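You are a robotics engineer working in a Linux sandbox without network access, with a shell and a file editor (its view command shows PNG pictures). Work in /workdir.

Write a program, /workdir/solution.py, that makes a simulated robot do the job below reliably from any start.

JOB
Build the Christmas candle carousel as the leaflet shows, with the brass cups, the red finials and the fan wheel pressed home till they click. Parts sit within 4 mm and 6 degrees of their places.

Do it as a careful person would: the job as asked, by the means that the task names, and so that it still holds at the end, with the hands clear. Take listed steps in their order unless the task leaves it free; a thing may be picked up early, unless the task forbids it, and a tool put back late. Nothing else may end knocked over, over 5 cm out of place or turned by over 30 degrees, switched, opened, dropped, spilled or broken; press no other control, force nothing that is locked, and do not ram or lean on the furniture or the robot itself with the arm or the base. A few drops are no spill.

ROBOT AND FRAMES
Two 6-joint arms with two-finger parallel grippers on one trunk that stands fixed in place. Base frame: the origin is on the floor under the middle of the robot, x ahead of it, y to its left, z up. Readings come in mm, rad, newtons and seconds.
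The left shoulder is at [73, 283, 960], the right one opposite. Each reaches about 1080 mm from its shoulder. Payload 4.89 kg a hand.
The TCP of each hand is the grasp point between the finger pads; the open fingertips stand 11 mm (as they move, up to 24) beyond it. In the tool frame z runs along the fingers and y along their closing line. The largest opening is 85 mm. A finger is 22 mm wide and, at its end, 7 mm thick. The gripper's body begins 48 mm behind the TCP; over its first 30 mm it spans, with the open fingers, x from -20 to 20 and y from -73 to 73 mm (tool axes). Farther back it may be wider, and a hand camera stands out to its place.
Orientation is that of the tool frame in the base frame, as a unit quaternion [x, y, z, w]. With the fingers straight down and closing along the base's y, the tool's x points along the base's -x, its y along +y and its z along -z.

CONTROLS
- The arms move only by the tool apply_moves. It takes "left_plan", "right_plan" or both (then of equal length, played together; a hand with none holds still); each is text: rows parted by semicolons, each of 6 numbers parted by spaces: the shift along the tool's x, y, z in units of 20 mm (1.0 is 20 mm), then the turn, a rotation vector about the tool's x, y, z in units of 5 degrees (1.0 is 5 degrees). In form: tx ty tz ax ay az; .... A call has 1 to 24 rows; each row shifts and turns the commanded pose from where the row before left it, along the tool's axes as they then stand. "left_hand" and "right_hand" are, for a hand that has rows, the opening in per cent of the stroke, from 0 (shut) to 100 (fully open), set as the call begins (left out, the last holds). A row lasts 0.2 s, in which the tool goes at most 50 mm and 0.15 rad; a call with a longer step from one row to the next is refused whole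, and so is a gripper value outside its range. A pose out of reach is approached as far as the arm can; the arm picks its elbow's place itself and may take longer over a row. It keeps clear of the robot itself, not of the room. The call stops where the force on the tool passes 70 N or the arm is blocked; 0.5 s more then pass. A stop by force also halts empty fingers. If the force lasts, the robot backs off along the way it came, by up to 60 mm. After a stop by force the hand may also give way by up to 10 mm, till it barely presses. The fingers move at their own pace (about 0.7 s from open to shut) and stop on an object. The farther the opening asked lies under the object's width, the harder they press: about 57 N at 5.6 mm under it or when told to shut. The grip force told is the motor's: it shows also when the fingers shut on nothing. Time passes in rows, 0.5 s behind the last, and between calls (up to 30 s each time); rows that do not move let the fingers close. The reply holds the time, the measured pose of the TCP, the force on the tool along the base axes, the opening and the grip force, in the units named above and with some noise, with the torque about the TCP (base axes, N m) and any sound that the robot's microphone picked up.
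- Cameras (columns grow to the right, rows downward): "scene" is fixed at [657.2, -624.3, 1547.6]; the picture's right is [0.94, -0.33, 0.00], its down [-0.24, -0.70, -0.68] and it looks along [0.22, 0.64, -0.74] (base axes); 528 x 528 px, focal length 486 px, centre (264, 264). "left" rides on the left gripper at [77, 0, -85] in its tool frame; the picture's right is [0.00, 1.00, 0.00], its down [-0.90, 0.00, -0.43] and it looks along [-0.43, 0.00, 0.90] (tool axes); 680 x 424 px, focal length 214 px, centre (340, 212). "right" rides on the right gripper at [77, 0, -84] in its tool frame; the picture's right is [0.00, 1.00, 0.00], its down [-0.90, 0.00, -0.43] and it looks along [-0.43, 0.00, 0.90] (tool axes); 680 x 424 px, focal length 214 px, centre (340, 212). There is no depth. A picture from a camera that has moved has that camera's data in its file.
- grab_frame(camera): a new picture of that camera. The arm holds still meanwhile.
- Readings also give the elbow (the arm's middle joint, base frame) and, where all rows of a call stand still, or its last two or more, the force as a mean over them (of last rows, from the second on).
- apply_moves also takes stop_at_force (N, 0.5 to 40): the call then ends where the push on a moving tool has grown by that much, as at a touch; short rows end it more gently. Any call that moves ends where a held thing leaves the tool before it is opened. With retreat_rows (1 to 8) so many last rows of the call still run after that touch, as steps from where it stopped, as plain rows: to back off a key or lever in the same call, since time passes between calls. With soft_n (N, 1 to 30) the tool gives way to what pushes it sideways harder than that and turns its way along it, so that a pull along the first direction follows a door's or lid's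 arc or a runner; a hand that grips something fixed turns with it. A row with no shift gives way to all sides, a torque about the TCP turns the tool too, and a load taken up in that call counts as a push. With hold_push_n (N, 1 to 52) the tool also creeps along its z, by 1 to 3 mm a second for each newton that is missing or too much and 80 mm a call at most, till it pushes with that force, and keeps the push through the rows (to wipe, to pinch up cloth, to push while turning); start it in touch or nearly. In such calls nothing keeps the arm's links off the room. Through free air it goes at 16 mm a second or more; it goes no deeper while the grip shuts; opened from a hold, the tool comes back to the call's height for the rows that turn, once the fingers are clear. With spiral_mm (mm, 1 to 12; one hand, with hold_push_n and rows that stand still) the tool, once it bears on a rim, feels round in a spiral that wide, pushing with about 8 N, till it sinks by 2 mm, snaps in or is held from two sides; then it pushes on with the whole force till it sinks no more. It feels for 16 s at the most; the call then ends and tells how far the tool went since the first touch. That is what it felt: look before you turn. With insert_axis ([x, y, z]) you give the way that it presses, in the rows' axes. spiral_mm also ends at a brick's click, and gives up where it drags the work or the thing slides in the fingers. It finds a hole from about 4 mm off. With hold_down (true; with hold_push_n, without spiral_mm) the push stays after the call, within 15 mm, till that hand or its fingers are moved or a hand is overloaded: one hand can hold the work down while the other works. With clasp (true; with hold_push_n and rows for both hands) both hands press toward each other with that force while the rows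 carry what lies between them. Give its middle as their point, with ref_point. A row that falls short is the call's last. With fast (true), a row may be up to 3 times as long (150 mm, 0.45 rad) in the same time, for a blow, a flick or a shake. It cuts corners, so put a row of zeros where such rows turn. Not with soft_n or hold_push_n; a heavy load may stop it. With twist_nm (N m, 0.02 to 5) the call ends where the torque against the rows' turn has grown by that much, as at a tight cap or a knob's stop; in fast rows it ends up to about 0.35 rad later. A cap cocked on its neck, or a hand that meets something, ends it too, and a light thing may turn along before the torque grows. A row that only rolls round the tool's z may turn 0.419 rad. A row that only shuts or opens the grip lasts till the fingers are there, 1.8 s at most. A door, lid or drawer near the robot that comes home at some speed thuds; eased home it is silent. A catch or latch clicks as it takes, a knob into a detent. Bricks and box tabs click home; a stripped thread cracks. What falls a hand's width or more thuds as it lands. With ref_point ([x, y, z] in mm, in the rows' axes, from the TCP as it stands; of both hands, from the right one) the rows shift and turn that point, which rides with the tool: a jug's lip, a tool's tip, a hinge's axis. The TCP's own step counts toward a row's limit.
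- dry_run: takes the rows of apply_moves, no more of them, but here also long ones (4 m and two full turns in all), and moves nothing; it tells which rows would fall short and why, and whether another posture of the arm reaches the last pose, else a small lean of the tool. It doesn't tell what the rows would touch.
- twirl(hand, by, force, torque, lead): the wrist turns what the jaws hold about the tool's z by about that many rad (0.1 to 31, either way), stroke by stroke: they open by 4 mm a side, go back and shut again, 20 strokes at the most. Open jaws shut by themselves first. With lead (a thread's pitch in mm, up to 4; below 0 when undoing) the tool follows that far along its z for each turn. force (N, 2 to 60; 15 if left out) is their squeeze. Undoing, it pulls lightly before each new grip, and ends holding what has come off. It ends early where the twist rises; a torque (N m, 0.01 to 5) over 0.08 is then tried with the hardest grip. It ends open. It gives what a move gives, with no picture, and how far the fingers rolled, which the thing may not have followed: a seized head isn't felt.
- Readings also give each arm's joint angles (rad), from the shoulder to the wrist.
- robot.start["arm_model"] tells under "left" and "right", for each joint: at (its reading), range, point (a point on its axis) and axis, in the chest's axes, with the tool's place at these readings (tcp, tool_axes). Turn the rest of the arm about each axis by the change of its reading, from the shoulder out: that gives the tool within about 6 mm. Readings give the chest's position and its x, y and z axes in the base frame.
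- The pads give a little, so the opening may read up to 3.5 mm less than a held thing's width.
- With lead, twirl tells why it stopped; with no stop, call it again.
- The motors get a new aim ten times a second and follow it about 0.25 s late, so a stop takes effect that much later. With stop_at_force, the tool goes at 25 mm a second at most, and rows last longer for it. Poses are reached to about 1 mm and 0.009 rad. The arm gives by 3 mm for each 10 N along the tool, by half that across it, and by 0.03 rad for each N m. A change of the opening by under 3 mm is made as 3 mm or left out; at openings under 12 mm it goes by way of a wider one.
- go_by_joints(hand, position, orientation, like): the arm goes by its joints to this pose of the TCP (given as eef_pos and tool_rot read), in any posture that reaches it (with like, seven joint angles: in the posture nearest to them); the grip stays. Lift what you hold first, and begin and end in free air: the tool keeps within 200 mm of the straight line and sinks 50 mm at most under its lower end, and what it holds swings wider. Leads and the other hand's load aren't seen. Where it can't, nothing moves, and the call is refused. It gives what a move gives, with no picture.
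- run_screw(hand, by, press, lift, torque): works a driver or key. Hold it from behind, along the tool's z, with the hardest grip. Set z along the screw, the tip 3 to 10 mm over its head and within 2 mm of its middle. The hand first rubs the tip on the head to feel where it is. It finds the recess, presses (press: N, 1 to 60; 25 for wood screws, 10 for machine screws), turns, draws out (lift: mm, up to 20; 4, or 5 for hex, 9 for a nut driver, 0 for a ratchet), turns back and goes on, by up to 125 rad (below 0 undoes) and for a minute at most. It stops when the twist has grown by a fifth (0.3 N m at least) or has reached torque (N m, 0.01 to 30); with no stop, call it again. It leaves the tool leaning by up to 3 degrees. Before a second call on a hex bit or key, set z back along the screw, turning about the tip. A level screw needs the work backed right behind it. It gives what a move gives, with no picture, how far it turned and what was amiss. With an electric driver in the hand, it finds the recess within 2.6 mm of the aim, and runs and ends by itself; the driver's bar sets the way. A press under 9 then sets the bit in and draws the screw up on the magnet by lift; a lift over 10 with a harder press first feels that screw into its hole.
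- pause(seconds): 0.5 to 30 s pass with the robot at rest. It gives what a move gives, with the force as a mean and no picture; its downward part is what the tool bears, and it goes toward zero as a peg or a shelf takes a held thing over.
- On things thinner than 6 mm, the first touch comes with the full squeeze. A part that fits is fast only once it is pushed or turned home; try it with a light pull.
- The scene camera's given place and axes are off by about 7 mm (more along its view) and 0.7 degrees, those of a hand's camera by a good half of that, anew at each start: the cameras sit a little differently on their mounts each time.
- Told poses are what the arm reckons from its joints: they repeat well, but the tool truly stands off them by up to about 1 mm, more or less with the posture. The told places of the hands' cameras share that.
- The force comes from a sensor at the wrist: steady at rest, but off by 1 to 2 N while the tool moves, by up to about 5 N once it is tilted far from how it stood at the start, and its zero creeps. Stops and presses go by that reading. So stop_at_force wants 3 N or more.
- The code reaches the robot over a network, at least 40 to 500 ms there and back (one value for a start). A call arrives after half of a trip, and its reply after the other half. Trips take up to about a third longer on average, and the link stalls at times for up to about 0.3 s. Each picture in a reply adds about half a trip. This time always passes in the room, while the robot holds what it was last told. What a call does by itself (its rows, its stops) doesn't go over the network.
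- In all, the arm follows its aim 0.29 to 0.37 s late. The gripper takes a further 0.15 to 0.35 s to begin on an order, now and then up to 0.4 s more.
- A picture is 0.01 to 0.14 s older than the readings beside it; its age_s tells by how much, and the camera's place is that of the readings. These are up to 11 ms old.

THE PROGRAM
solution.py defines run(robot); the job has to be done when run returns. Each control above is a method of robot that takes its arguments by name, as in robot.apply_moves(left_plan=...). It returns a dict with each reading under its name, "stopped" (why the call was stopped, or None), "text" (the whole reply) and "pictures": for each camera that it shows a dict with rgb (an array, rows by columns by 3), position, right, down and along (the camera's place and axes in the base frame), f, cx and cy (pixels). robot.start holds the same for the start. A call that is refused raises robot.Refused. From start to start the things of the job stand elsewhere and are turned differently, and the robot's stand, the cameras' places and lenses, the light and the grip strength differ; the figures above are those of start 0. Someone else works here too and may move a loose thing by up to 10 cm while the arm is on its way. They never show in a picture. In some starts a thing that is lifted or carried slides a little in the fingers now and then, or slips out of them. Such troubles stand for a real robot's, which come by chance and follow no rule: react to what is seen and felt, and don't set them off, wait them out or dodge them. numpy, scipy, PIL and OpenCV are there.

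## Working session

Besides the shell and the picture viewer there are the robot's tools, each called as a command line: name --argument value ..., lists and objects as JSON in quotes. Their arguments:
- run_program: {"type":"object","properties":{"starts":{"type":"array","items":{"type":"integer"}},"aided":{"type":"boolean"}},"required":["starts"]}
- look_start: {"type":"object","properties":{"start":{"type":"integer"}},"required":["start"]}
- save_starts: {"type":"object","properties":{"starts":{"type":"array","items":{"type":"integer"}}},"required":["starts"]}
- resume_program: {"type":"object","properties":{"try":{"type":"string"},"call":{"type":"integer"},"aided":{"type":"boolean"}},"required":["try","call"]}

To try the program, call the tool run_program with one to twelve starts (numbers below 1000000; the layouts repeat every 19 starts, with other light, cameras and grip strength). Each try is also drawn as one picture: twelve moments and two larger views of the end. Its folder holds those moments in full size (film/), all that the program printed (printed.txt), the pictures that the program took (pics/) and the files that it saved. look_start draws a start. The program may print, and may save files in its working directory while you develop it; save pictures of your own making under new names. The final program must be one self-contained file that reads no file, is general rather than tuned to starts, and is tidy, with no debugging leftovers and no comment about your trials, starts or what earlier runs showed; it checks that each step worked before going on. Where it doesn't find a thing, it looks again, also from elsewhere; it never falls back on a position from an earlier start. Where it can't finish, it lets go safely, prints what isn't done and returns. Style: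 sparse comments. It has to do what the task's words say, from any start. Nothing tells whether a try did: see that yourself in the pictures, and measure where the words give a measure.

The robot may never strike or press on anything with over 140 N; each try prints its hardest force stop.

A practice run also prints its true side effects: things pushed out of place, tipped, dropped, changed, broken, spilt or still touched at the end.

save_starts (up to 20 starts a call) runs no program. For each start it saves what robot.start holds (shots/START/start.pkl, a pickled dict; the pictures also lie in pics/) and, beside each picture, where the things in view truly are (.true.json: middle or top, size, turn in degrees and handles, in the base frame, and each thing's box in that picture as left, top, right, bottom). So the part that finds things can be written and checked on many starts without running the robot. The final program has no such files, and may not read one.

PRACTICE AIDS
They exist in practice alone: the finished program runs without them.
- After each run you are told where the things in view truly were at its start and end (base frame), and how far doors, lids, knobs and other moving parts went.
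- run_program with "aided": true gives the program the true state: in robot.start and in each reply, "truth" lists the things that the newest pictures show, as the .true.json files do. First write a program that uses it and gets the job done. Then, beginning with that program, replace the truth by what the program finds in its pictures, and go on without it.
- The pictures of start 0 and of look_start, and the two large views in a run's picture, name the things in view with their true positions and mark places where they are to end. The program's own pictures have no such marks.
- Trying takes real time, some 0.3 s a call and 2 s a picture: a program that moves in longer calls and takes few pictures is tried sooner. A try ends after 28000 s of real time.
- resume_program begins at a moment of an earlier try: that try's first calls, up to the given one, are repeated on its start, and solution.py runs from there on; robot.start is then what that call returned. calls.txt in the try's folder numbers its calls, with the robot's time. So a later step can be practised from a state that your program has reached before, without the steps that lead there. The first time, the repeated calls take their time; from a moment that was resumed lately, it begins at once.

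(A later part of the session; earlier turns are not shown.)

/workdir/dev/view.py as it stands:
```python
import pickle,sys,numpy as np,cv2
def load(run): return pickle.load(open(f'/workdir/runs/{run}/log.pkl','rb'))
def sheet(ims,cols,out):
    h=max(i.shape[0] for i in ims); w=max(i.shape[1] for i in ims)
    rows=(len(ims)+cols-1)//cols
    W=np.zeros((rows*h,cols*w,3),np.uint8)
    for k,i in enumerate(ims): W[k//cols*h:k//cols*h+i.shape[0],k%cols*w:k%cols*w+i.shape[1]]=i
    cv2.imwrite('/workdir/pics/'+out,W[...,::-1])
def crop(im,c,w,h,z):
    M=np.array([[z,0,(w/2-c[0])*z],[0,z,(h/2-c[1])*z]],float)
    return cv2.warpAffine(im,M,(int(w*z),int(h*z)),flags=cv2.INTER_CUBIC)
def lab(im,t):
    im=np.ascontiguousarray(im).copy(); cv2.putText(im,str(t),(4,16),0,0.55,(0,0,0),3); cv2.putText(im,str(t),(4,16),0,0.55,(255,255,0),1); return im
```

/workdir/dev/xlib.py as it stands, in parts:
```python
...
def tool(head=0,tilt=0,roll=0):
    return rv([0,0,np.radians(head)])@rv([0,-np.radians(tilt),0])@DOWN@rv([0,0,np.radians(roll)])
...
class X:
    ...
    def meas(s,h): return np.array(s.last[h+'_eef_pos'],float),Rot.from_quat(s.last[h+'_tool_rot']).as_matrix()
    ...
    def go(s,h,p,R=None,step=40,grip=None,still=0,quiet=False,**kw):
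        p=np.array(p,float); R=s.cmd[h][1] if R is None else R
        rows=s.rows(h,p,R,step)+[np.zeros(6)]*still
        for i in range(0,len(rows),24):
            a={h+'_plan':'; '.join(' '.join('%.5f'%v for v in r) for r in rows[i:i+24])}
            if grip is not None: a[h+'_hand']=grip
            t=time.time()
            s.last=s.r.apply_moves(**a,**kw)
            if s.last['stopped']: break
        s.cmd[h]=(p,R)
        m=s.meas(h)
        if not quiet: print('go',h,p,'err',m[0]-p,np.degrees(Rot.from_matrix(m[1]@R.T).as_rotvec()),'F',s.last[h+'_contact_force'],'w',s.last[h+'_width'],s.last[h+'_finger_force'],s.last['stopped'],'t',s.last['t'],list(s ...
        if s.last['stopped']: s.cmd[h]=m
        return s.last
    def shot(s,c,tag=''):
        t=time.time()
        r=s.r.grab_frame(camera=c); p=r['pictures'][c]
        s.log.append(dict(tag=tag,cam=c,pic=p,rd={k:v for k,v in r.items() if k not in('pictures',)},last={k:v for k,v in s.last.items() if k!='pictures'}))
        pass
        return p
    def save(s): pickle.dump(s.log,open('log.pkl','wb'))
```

View /workdir/pics/a.png

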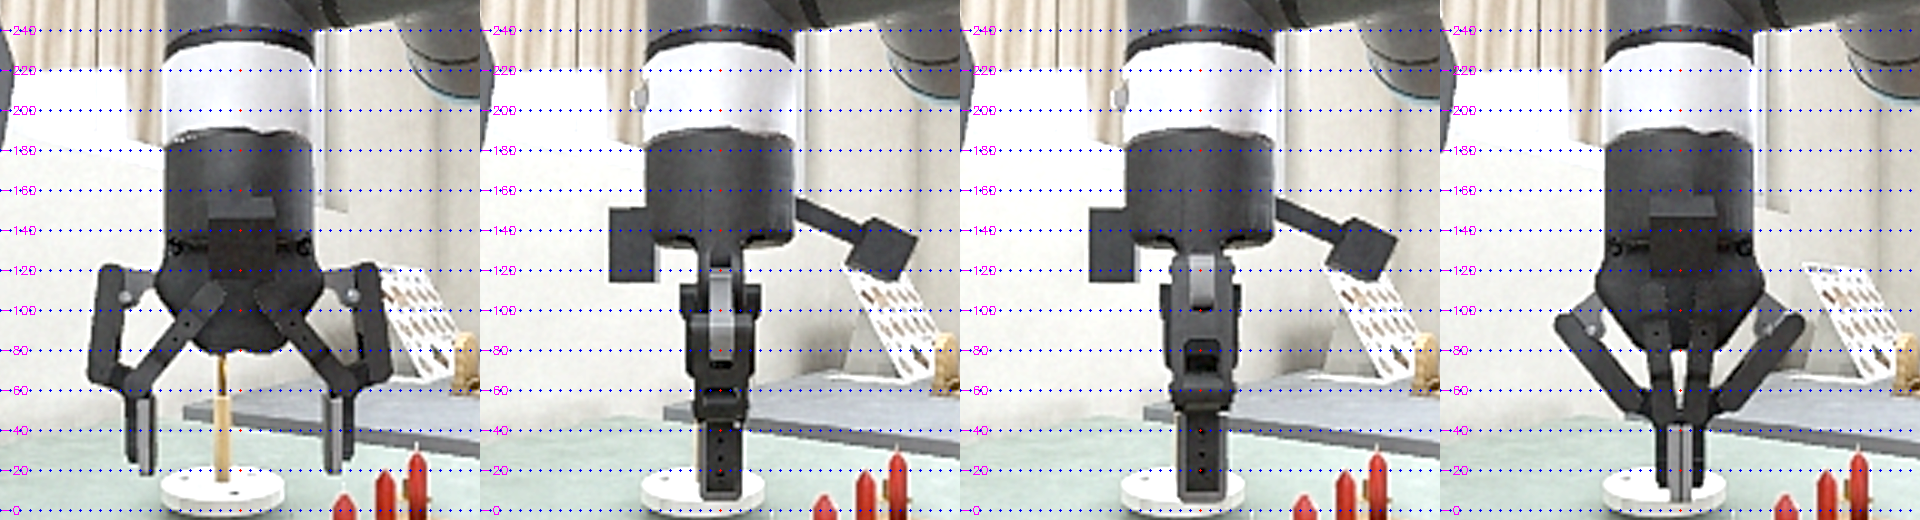

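View /workdir/pics/b.png

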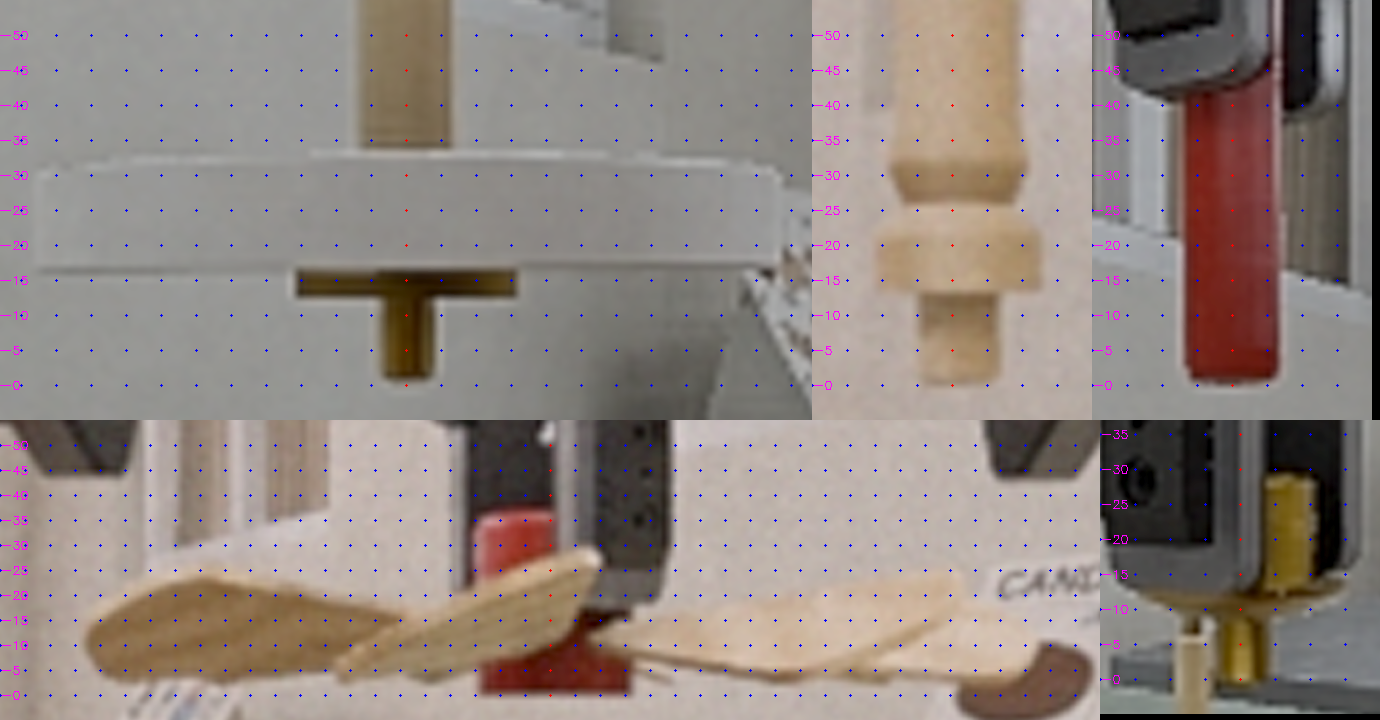

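View /workdir/pics/c.png

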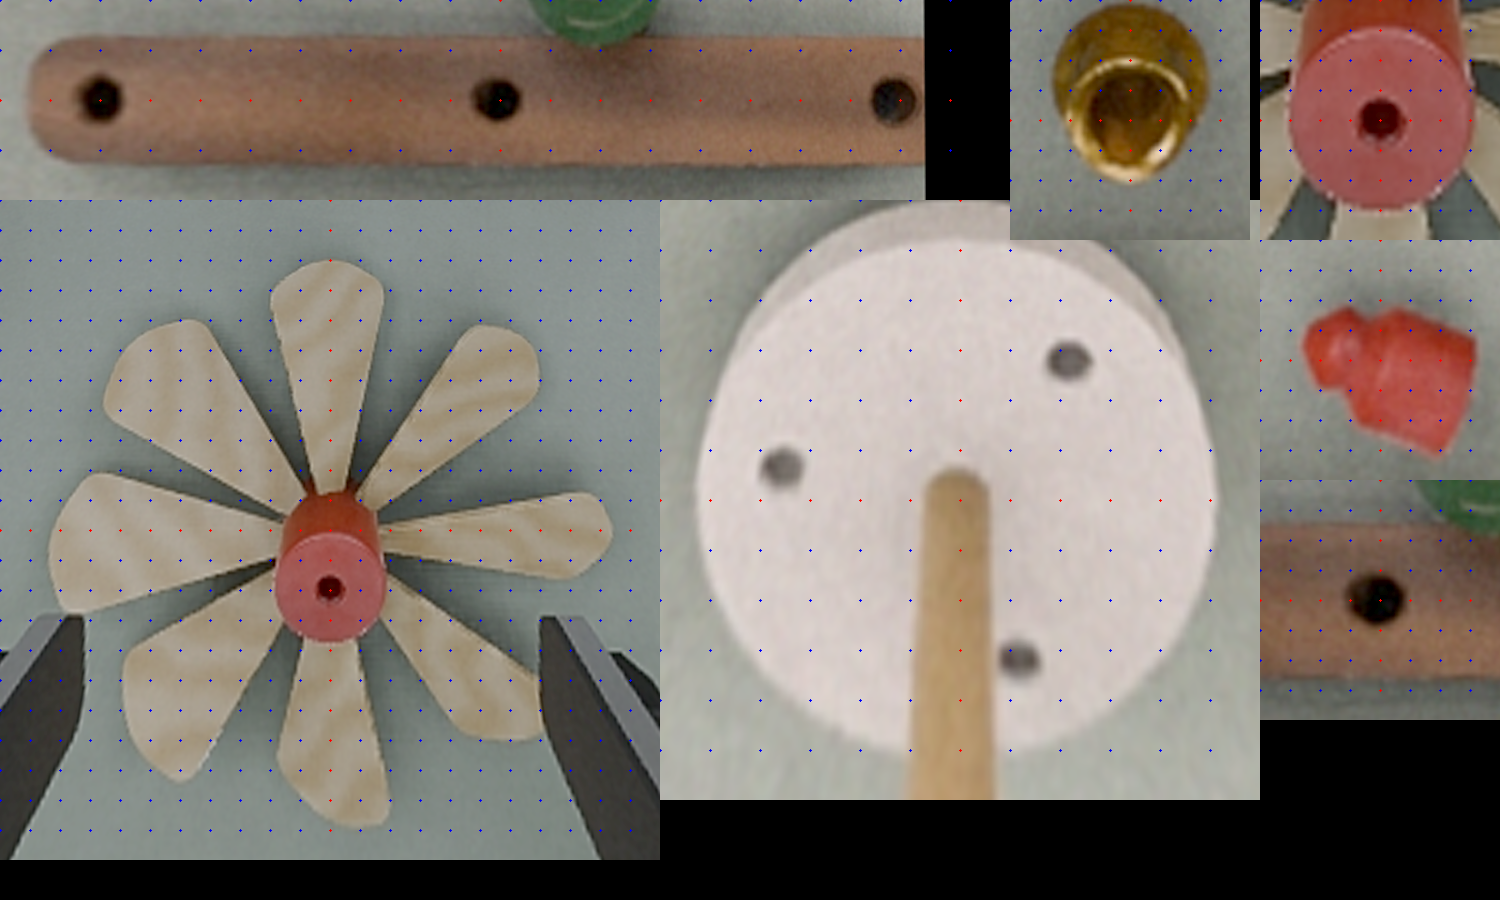

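```bash
cd /workdir; cat > dev/e5.py <<'E'
def run(robot):
    x=X(robot); F=open('exp.txt','w'); Z=np.array([0,0,1.])
    def rep(h,tag):
        r=x.last; m=x.meas(h)
        extra={k:v for k,v in r.items() if not k.startswith(('left','right','chest')) and k not in('text','pictures','truth','t','stopped')}
        print(tag,m[0],'F',r[h+'_contact_force'],'w',r[h+'_width'],(r['stopped'] or '')[:70],extra or '',file=F,flush=True)
    def go(h,p,R=None,**k):
        x.go(h,p,R,quiet=True,**k)
    def resync(h): x.cmd[h]=x.meas(h)
    def pick(h,p,R,g,top=1000):
        go(h,[*x.cmd[h][0][:2],top]); go(h,[p[0],p[1],top],R,grip=g); go(h,p+25*Z); go(h,p,step=12); go(h,p,grip=0,still=3); rep(h,'picked'); go(h,p+25*Z,step=12); go(h,[p[0],p[1],top])
    def place(h,p,R,depth,tag,top=1000,force=8,press=0,g=50,leave=True):
        go(h,[p[0],p[1],top],R); go(h,p+(depth+12)*Z); go(h,p+(depth+3)*Z,step=5); x.shot(h,tag)
        print('--',tag,'want',p,file=F)
        go(h,p-3*Z,step=2,stop_at_force=force); rep(h,' down')
        for k in range(press):
            go(h,x.cmd[h][0]-2*Z,step=2,still=2); rep(h,' press')
            if x.last[h+'_contact_force'][2]>50: break
        if leave:
            m=x.meas(h)[0]; go(h,m+(x.last[h+'_contact_force'][2]*0.3)*Z*(press>0)); rep(h,' eased'); go(h,x.cmd[h][0],grip=g,still=3); go(h,x.cmd[h][0]+30*Z,step=15);x.shot(h,tag+' after'); go(h,[p[0],p[1],top])
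    def park(h): go(h,[560,420 if h=='left' else -420,1020],tool())
    A=lambda *a:np.array(a,float); B=A(828,85,0); pol=lambda r,a:A(r*np.cos(np.radians(a)),r*np.sin(np.radians(a)),0)
    for k in range(2):
        go('left',[560+40*k,420-50*k,1020]); x.shot('left'); go('right',[560+40*k,-420+50*k,1020]); x.shot('right')
    park('left')
    pick('right',A(923,-324,895),tool(0,15),40,960); place('right',B+903*Z,tool(33,15),12,'tt',960); park('right')
    pick('left',A(770,464,777),tool(0,25),55); place('left',B+pol(35,174)+807*Z,tool(-6,25),8,'tree'); park('left')
    pick('right',A(629,-338,778),tool(),55); place('right',B+pol(84,-143)+788*Z,tool(37),10,'cup',press=10)
    pick('right',A(853,-70,778),tool(),55); place('right',B+pol(84,147)+A(0,2.6,788),tool(-3),10,'cup off 2.6',leave=False)
    r=robot.apply_moves(right_plan='0 0 0 0 0 0;0 0 0 0 0 0',hold_push_n=45,spiral_mm=5); x.last=r; rep('right',' spiral'); print(r['text'][:300],file=F); resync('right')
    go('right',x.cmd['right'][0],grip=50,still=3); rep('right','open'); go('right',[*x.cmd['right'][0][:2],1000]); x.shot('right','cups'); park('right')
    pick('left',A(699,388,872),tool(),55); place('left',B+pol(80,92)+872*Z,tool(-88),13,'pillar',top=1080)
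    pick('left',A(703,328,872),tool(),55); place('left',B+pol(80,-88)+872*Z,tool(0),13,'pillar',top=1080)
    pick('left',A(666,70,785),tool(0,0,90),55); go('left',[650,230,1000]); go('left',[650,230,785.3],step=25,stop_at_force=5); go('left',x.cmd['left'][0],grip=55,still=3)
    pick('left',A(690,50,767),tool(0,0,90),55); place('left',B+897*Z,tool(2,0,90),46,'bar'); park('left')
    pick('right',A(759,-157,812),tool(),55); place('right',B+pol(84,-143)+833*Z,tool(37),14,'candle',top=1030); park('right')
    pick('left',A(918,333,782),tool(),70); place('left',B+958*Z,tool(),14,'fan',top=1040,press=10,g=70)
    pick('left',A(640,-5,797),tool(54),40,1060); place('left',B+999*Z,tool(),10,'star',top=1080); park('left')
    x.shot('scene'); x.save()
E
cat dev/xlib.py dev/e5.py > solution.py
```

```text
(no output)
```

run_program --starts '[4]'

```text
start 4: the program ran to its end; ended at 385 s after 216 calls; force stops 1, the hardest at 70 N; side effects: cc candle0 on the floor; picture: runs/007_start4/film.png
truly, at the start (base frame, mm): carousel base middle [828.0, 85.0, 750.0], turned -88.0 degrees; turntable middle [923.0, -324.0, 831.0], turned 111.0 degrees; fir tree middle [601.0, 367.0, 772.0], turned 67.0 degrees; fir tree middle [770.0, 464.0, 772.0], turned 129.0 degrees; fir tree middle [666.0, 70.0, 772.0], turned -63.0 degrees; pillar middle [699.0, 388.0, 821.0], turned -86.0 degrees; pillar middle [703.0, 328.0, 821.0], turned -86.0 degrees; cross bar middle [690.0, 50.0, 747.0], turned -90.0 degrees; candle middle [759.0, -157.0, 778.0], turned -90.0 degrees; candle middle [759.0, -219.0, 778.0], turned -90.0 degrees; candle middle [759.0, -281.0, 778.0], turned -90.0 degrees; candle middle [759.0, -343.0, 778.0], turned -90.0 degrees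; star middle [640.0, -5.0, 770.0], turned 54.0 degrees; finial middle [688.0, 505.0, 750.0], turned 105.0 degrees; finial middle [641.0, -192.0, 750.0], turned -112.0 degrees; candle cup middle [629.0, -338.0, 754.0], turned 12.0 degrees
truly, at the end (base frame, mm): carousel base middle [828.0, 84.0, 750.0], turned -88.0 degrees; turntable middle [977.0, -267.0, 827.0], turned 121.0 degrees; fir tree middle [601.0, 367.0, 772.0], turned 67.0 degrees; fir tree middle [816.0, 140.0, 771.0], turned 148.0 degrees; fir tree middle [674.0, 166.0, 752.0], turned 47.0 degrees; pillar middle [825.0, 164.0, 822.0], turned -169.0 degrees; pillar middle [748.0, 80.0, 770.0], turned 39.0 degrees; cross bar middle [710.0, 47.0, 747.0], turned -89.0 degrees; candle middle [759.0, -218.0, 778.0], turned -90.0 degrees; candle middle [759.0, -280.0, 778.0], turned -90.0 degrees; candle middle [759.0, -342.0, 778.0], turned -90.0 degrees; star middle [844.0, 44.0, 773.0], turned -53.0 degrees; finial middle [688.0, 505.0, 750.0], turned 105.0 degrees; finial middle [641.0, -192.0, 750.0], turned -112.0 degrees; candle cup middle [760.0, 34.0, 765.0], turned 48.0 degrees; candle cup middle [787.0, 72.0, 772.0], turned 82.0 degrees
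```

```bash
cd /workdir/dev; cat ../runs/007_start4/exp.txt | cut -c1-260; python3 -c "
from view import *
L=load('007_start4')
g=lambda im:(255*(im/255.)**0.75).astype(np.uint8)
sheet([lab(g(e['pic']['rgb'][::-1,::-1])[:330,160:520],str(i)+e['tag']) for i,e in enumerate(L) if i>3 and e['cam']!='scene'],5,'a.png')
"
```

```text
picked [ 923.  -323.7  895.1] F [-0.8, -0.3, 0.4] w 0.0  
-- tt want [828.  85. 903.]
 down [828.1  85.  899.7] F [-0.5, 0.1, 0.3] w 0.0  
 eased [828.   85.  899.9] F [-0.5, 0.2, 0.1] w 0.0  
picked [770.4 463.4 777.1] F [-0.5, 1.0, 0.2] w 26.5  
-- tree want [793.19  88.66 807.  ]
 down [793.4  88.2 804.4] F [-0.3, 0.6, 0.1] w 26.5  
 eased [793.8  87.2 805.2] F [-0.2, 0.4, 0.0] w 26.5  
picked [ 629.3 -338.1  778.9] F [0.7, -0.3, 0.6] w 20.8  
-- cup want [760.91  34.45 788.  ]
 down [761.6  34.8 790.1] F [0.1, -0.5, 1.3] w 20.5 stopped in row 8 (right hand): the force on the tool changed by as muc {'stopped in row 8 (right hand)': "the force on the tool changed by as much as was asked; the commanded pose now lies on the row's line, 
 press [761.6  34.8 790. ] F [-0.5, -0.9, 4.0] w 20.5  
 press [761.6  34.8 789.9] F [-1.7, -1.9, 8.0] w 20.5  
 press [761.6  34.8 789.8] F [-2.6, -2.3, 11.8] w 20.5  
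 press [761.7  34.8 789.8] F [-3.7, -2.8, 15.6] w 20.5  
 press [761.8  34.8 789.7] F [-4.6, -3.3, 19.3] w 20.5  
 press [761.9  34.8 789.7] F [-5.5, -3.5, 22.8] w 20.5  
 press [761.9  34.8 789.6] F [-4.0, -2.7, 25.7] w 20.5  
 press [761.9  34.7 789.5] F [-4.5, -3.1, 29.2] w 20.5  
 press [762.   34.8 789.3] F [-5.8, -3.5, 32.9] w 20.5  
 press [762.   34.8 788.3] F [-6.6, -4.3, 34.1] w 20.5  {'heard': 'snap'}
 eased [761.5  34.8 796.2] F [0.1, -0.2, -3.9] w 20.5  
picked [852.7 -70.9 778.2] F [0.3, -0.1, 2.5] w 20.8  
-- cup off 2.6 want [757.55 133.35 788.  ]
 down [784.1  76.2 798.4] F [0.3, -0.1, 1.1] w 20.8 stopped in row 5 (right hand): the force on the tool changed by as muc {'stopped in row 5 (right hand)': "the force on the tool changed by as much as was asked; the commanded pose now lies on the row's line, 
 spiral [778.9  79.1 798.2] F [-1.5, -4.0, 8.9] w 20.8  {'the right tool went since the first touch': [-5.0, 2.9, -0.2]}
t: 153.3
left_eef_pos: [560.0, 419.2, 1020.3]
left_tool_rot: [0.001, 1.0, 0.0, 0.0]
left_contact_force: [-1.0, -0.3, -0.2]
left_mean force: [-0.94, -0.43, -0.08]
left_torque: [0.05, -0.15, 0.0]
left_width: 42.5
left_finger_force: 0.1
left_joint angles: [-0.269, 0.023, 0.0, 1.866, 1.89, 1.571, -0.272
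open [778.9  79.  798.2] F [0.0, -0.3, 0.7] w 42.5  
picked [699.5 387.2 872.5] F [-0.7, -0.4, 0.6] w 21.5  
-- pillar want [825.21 164.95 872.  ]
 down [824.8 164.2 872.4] F [-1.5, 0.2, 6.5] w 21.5  
 eased [824.2 163.2 872.6] F [-0.8, 0.5, -0.2] w 21.5  
picked [703.4 326.6 872.6] F [-1.1, 0.1, 0.5] w 21.5  
-- pillar want [830.79   5.05 872.  ]
 down [818.   36.5 885.6] F [-0.8, 0.2, 1.0] w 21.5 stopped in row 5 (left hand): the force on the tool changed by as much {'stopped in row 5 (left hand)': "the force on the tool changed by as much as was asked; the commanded pose now lies on the row's line, a
 eased [816.9  36.2 885.4] F [-1.0, 0.4, 0.0] w 21.5  
picked [663.8  76.9 762.6] F [-7.0, 3.0, 51.7] w 50.8  
picked [691.1  48.3 777.9] F [-0.4, -0.1, -0.6] w 0.0 stopped in row 3 (left hand): the force on the tool passed its limit a {'stops so far': '1, the hardest at 70 N', 'stopped in row 3 (left hand)': 'the force on the tool passed its limit at 70 N (the reading
-- bar want [828.  85. 897.]
 down [827.9  85.3 894.6] F [-0.9, -0.1, 0.2] w 0.0  {'stops so far': '1, the hardest at 70 N'}
 eased [827.9  85.3 894.7] F [-1.0, 0.0, 0.2] w 0.0  {'stops so far': '1, the hardest at 70 N'}
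picked [ 757.  -155.7  806.8] F [-0.1, -0.3, 0.5] w 14.0  {'stops so far': '1, the hardest at 70 N'}
-- candle want [760.91  34.45 833.  ]
 down [758.7  35.8 841.6] F [0.0, -0.5, 1.0] w 14.0 stopped in row 6 (right hand): the force on the tool changed by as muc {'stops so far': '1, the hardest at 70 N', 'stopped in row 6 (right hand)': "the force on the tool changed by as much as was asked; the c
 eased [758.7  35.8 841.6] F [-0.2, -0.3, 0.6] w 14.0  {'stops so far': '1, the hardest at 70 N'}
picked [917.9 333.2 784. ] F [-1.0, -0.1, 0.5] w 32.0  {'stops so far': '1, the hardest at 70 N'}
-- fan want [828.  85. 958.]
 down [827.8  84.7 955.4] F [-0.5, 0.4, -0.3] w 32.0  {'stops so far': '1, the hardest at 70 N'}
 press [827.8  84.6 953.4] F [-0.6, 0.2, -0.1] w 32.0  {'stops so far': '1, the hardest at 70 N'}
 press [828.   84.7 951.4] F [-1.0, 0.4, -0.4] w 32.0  {'stops so far': '1, the hardest at 70 N'}
 press [827.9  84.5 949. ] F [-0.9, -0.3, -0.1] w 32.0  {'stops so far': '1, the hardest at 70 N'}
 press [827.7  84.5 947.6] F [-0.9, 0.2, -0.4] w 32.0  {'stops so far': '1, the hardest at 70 N'}
 press [827.8  84.4 945.2] F [-0.6, 0.0, -0.3] w 32.0  {'stops so far': '1, the hardest at 70 N'}
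 press [827.9  84.5 943.1] F [-0.9, 0.2, -0.7] w 32.0  {'stops so far': '1, the hardest at 70 N'}
 press [827.7  84.7 941. ] F [-0.5, 0.0, 0.0] w 32.0  {'stops so far': '1, the hardest at 70 N'}
 press [827.7  84.6 938.8] F [-0.7, 0.3, -0.6] w 32.0  {'stops so far': '1, the hardest at 70 N'}
 press [827.9  84.7 937.8] F [-0.7, 0.0, -0.6] w 32.0  {'stops so far': '1, the hardest at 70 N'}
 press [827.9  84.4 935.7] F [-0.8, 0.2, -0.1] w 32.0  {'stops so far': '1, the hardest at 70 N'}
 eased [827.9  84.4 935.7] F [-0.5, 0.5, 0.0] w 32.0  {'stops so far': '1, the hardest at 70 N'}
picked [640.   -4.2 796.8] F [-0.8, -0.2, -0.1] w 6.0  {'stops so far': '1, the hardest at 70 N'}
-- star want [828.  85. 999.]
 down [827.8  84.6 997.2] F [-0.9, 0.0, 0.2] w 6.0  {'stops so far': '1, the hardest at 70 N'}
 eased [827.8  84.8 998.2] F [-0.8, -0.1, -0.1] w 6.0  {'stops so far': '1, the hardest at 70 N'}
```

View /workdir/pics/a.png

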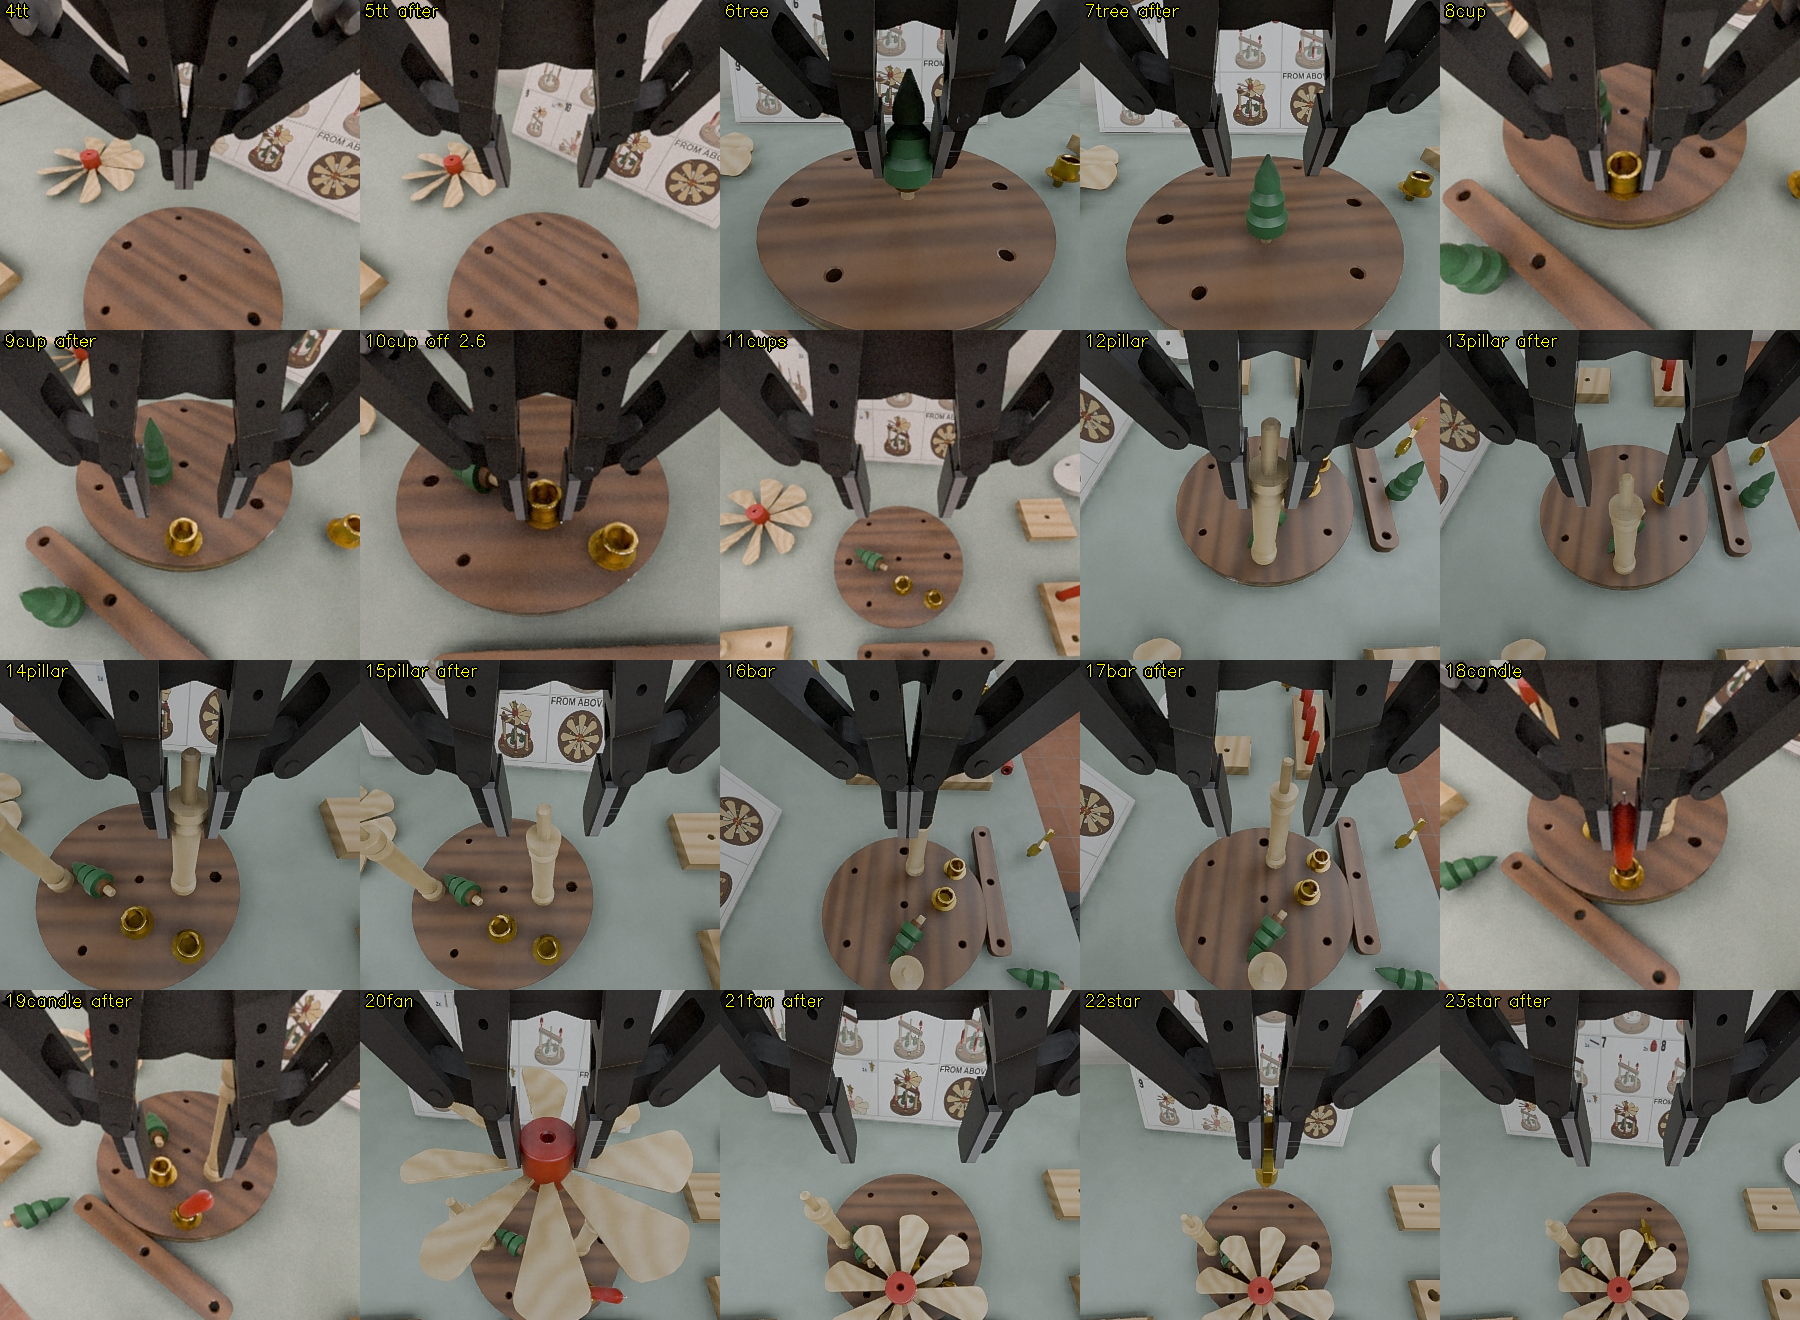

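```bash
cd /workdir; ls; ls dev runs; cat dev/p0_head.py; cat dev/xlib.py
```

```text
dev
kin0.py
pics
runs
shots
solution.py
start0
truths.txt
dev:
ba.pkl
ba.py
e1.py
e2.py
e3.py
e4.py
e5.py
grip.pkl
gripfit.py
p0_head.py
t1.py
t2.py
t3.py
t4.py
view.py
vis0.py
xlib.py

runs:
002_start4
003_start4
004_start19
004_start20
004_start21
004_start22
004_start23
004_start24
004_start25
004_start26
004_start27
004_start28
005_start29
005_start30
005_start31
005_start32
005_start33
005_start34
005_start35
005_start36
005_start37
006_start4
007_start4
"""Builds the candle carousel in the leaflet's order. Lengths are in mm, angles in rad."""
import itertools
import math

import cv2
import numpy as np
from scipy.ndimage import gaussian_filter1d
from scipy.spatial.transform import Rotation

HANDS = ("left", "right")
UP = np.array([0.0, 0.0, 1.0])
DEG = math.pi / 180


class Trouble(Exception):
    """A step did not work out."""


def note(*words):
    pass


def norm(v):
    return float(np.linalg.norm(v))


def unit(v):
    return np.asarray(v, float) / max(norm(v), 1e-9)


def turn(rotvec):
    return cv2.Rodrigues(np.asarray(rotvec, float))[0]


def rotvec(R):
    return Rotation.from_matrix(R).as_rotvec()


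def spin(angle):
    c, s = math.cos(angle), math.sin(angle)
    return np.array([[c, -s, 0], [s, c, 0], [0, 0, 1.0]])


def level(angle):
    return np.array([math.cos(angle), math.sin(angle), 0.0])


def bearing(v):
    return math.atan2(v[1], v[0])


def wrap(angle, period=2 * math.pi):
    return (angle + period / 2) % period - period / 2


def between(a, b):
    return math.acos(np.clip(unit(a) @ unit(b), -1, 1))


def swing(a, b):
    """The least rotation that takes direction a to direction b."""
    axis = np.cross(a, b)
    if norm(axis) < 1e-9:
        axis = np.cross(a, [0.3, 0.5, 0.8])
    return turn(unit(axis) * between(a, b))


class Pose:
    def __init__(self, p, R=None):
        self.p = np.array(p, float)
        self.R = np.eye(3) if R is None else np.array(R, float)

    def __mul__(self, other):
        return Pose(self.p + self.R @ other.p, self.R @ other.R)

    def inv(self):
        return Pose(-self.p @ self.R, self.R.T)

    def out(self, points):
        return np.asarray(points, float) @ self.R.T + self.p

    def into(self, points):
        return (np.asarray(points, float) - self.p) @ self.R

    def moved(self, shift):
        return Pose(self.p + shift, self.R)

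    def toward(self, other, share):
        return Pose(self.p + share * (other.p - self.p), self.R @ turn(share * rotvec(self.R.T @ other.R)))

    @property
    def axis(self):
        return self.R[:, 2]
import numpy as np, pickle, time, math
from scipy.spatial.transform import Rotation as Rot
np.set_printoptions(precision=2,suppress=True,linewidth=170)
DOWN=np.diag([-1.,1,-1])
def rv(v): return Rot.from_rotvec(v).as_matrix()
def tool(head=0,tilt=0,roll=0):
    return rv([0,0,np.radians(head)])@rv([0,-np.radians(tilt),0])@DOWN@rv([0,0,np.radians(roll)])
CAMP=np.array([77,0,-84.])
class X:
    def __init__(s,robot):
        s.r=robot; s.last=robot.start; s.log=[]
        s.cmd={h:s.meas(h) for h in('left','right')}
    def meas(s,h): return np.array(s.last[h+'_eef_pos'],float),Rot.from_quat(s.last[h+'_tool_rot']).as_matrix()
    def rows(s,h,p,R,step=40,n=None):
        p0,R0=s.cmd[h]; w=Rot.from_matrix(R0.T@R).as_rotvec()
        n=n or max(1,int(np.ceil(max(np.linalg.norm(p-p0)/step,np.linalg.norm(w)/0.14))))
        out=[]
        for i in range(n):
            Ri=R0@rv(w*i/n)
            out.append(np.r_[Ri.T@(p-p0)/n/20,np.degrees(w)/n/5])
        return out
    def go(s,h,p,R=None,step=40,grip=None,still=0,quiet=False,**kw):
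        p=np.array(p,float); R=s.cmd[h][1] if R is None else R
        rows=s.rows(h,p,R,step)+[np.zeros(6)]*still
        for i in range(0,len(rows),24):
            a={h+'_plan':'; '.join(' '.join('%.5f'%v for v in r) for r in rows[i:i+24])}
            if grip is not None: a[h+'_hand']=grip
            t=time.time()
            s.last=s.r.apply_moves(**a,**kw)
            if s.last['stopped']: break
        s.cmd[h]=(p,R)
        m=s.meas(h)
        if not quiet: print('go',h,p,'err',m[0]-p,np.degrees(Rot.from_matrix(m[1]@R.T).as_rotvec()),'F',s.last[h+'_contact_force'],'w',s.last[h+'_width'],s.last[h+'_finger_force'],s.last['stopped'],'t',s.last['t'],list(s.last.get('pictures',{})),'%.1fs'%(time.time()-t))
        if s.last['stopped']: s.cmd[h]=m
        return s.last
    def shot(s,c,tag=''):
        t=time.time()
        r=s.r.grab_frame(camera=c); p=r['pictures'][c]
        s.log.append(dict(tag=tag,cam=c,pic=p,rd={k:v for k,v in r.items() if k not in('pictures',)},last={k:v for k,v in s.last.items() if k!='pictures'}))
        pass
        return p
    def save(s): pickle.dump(s.log,open('log.pkl','wb'))
```

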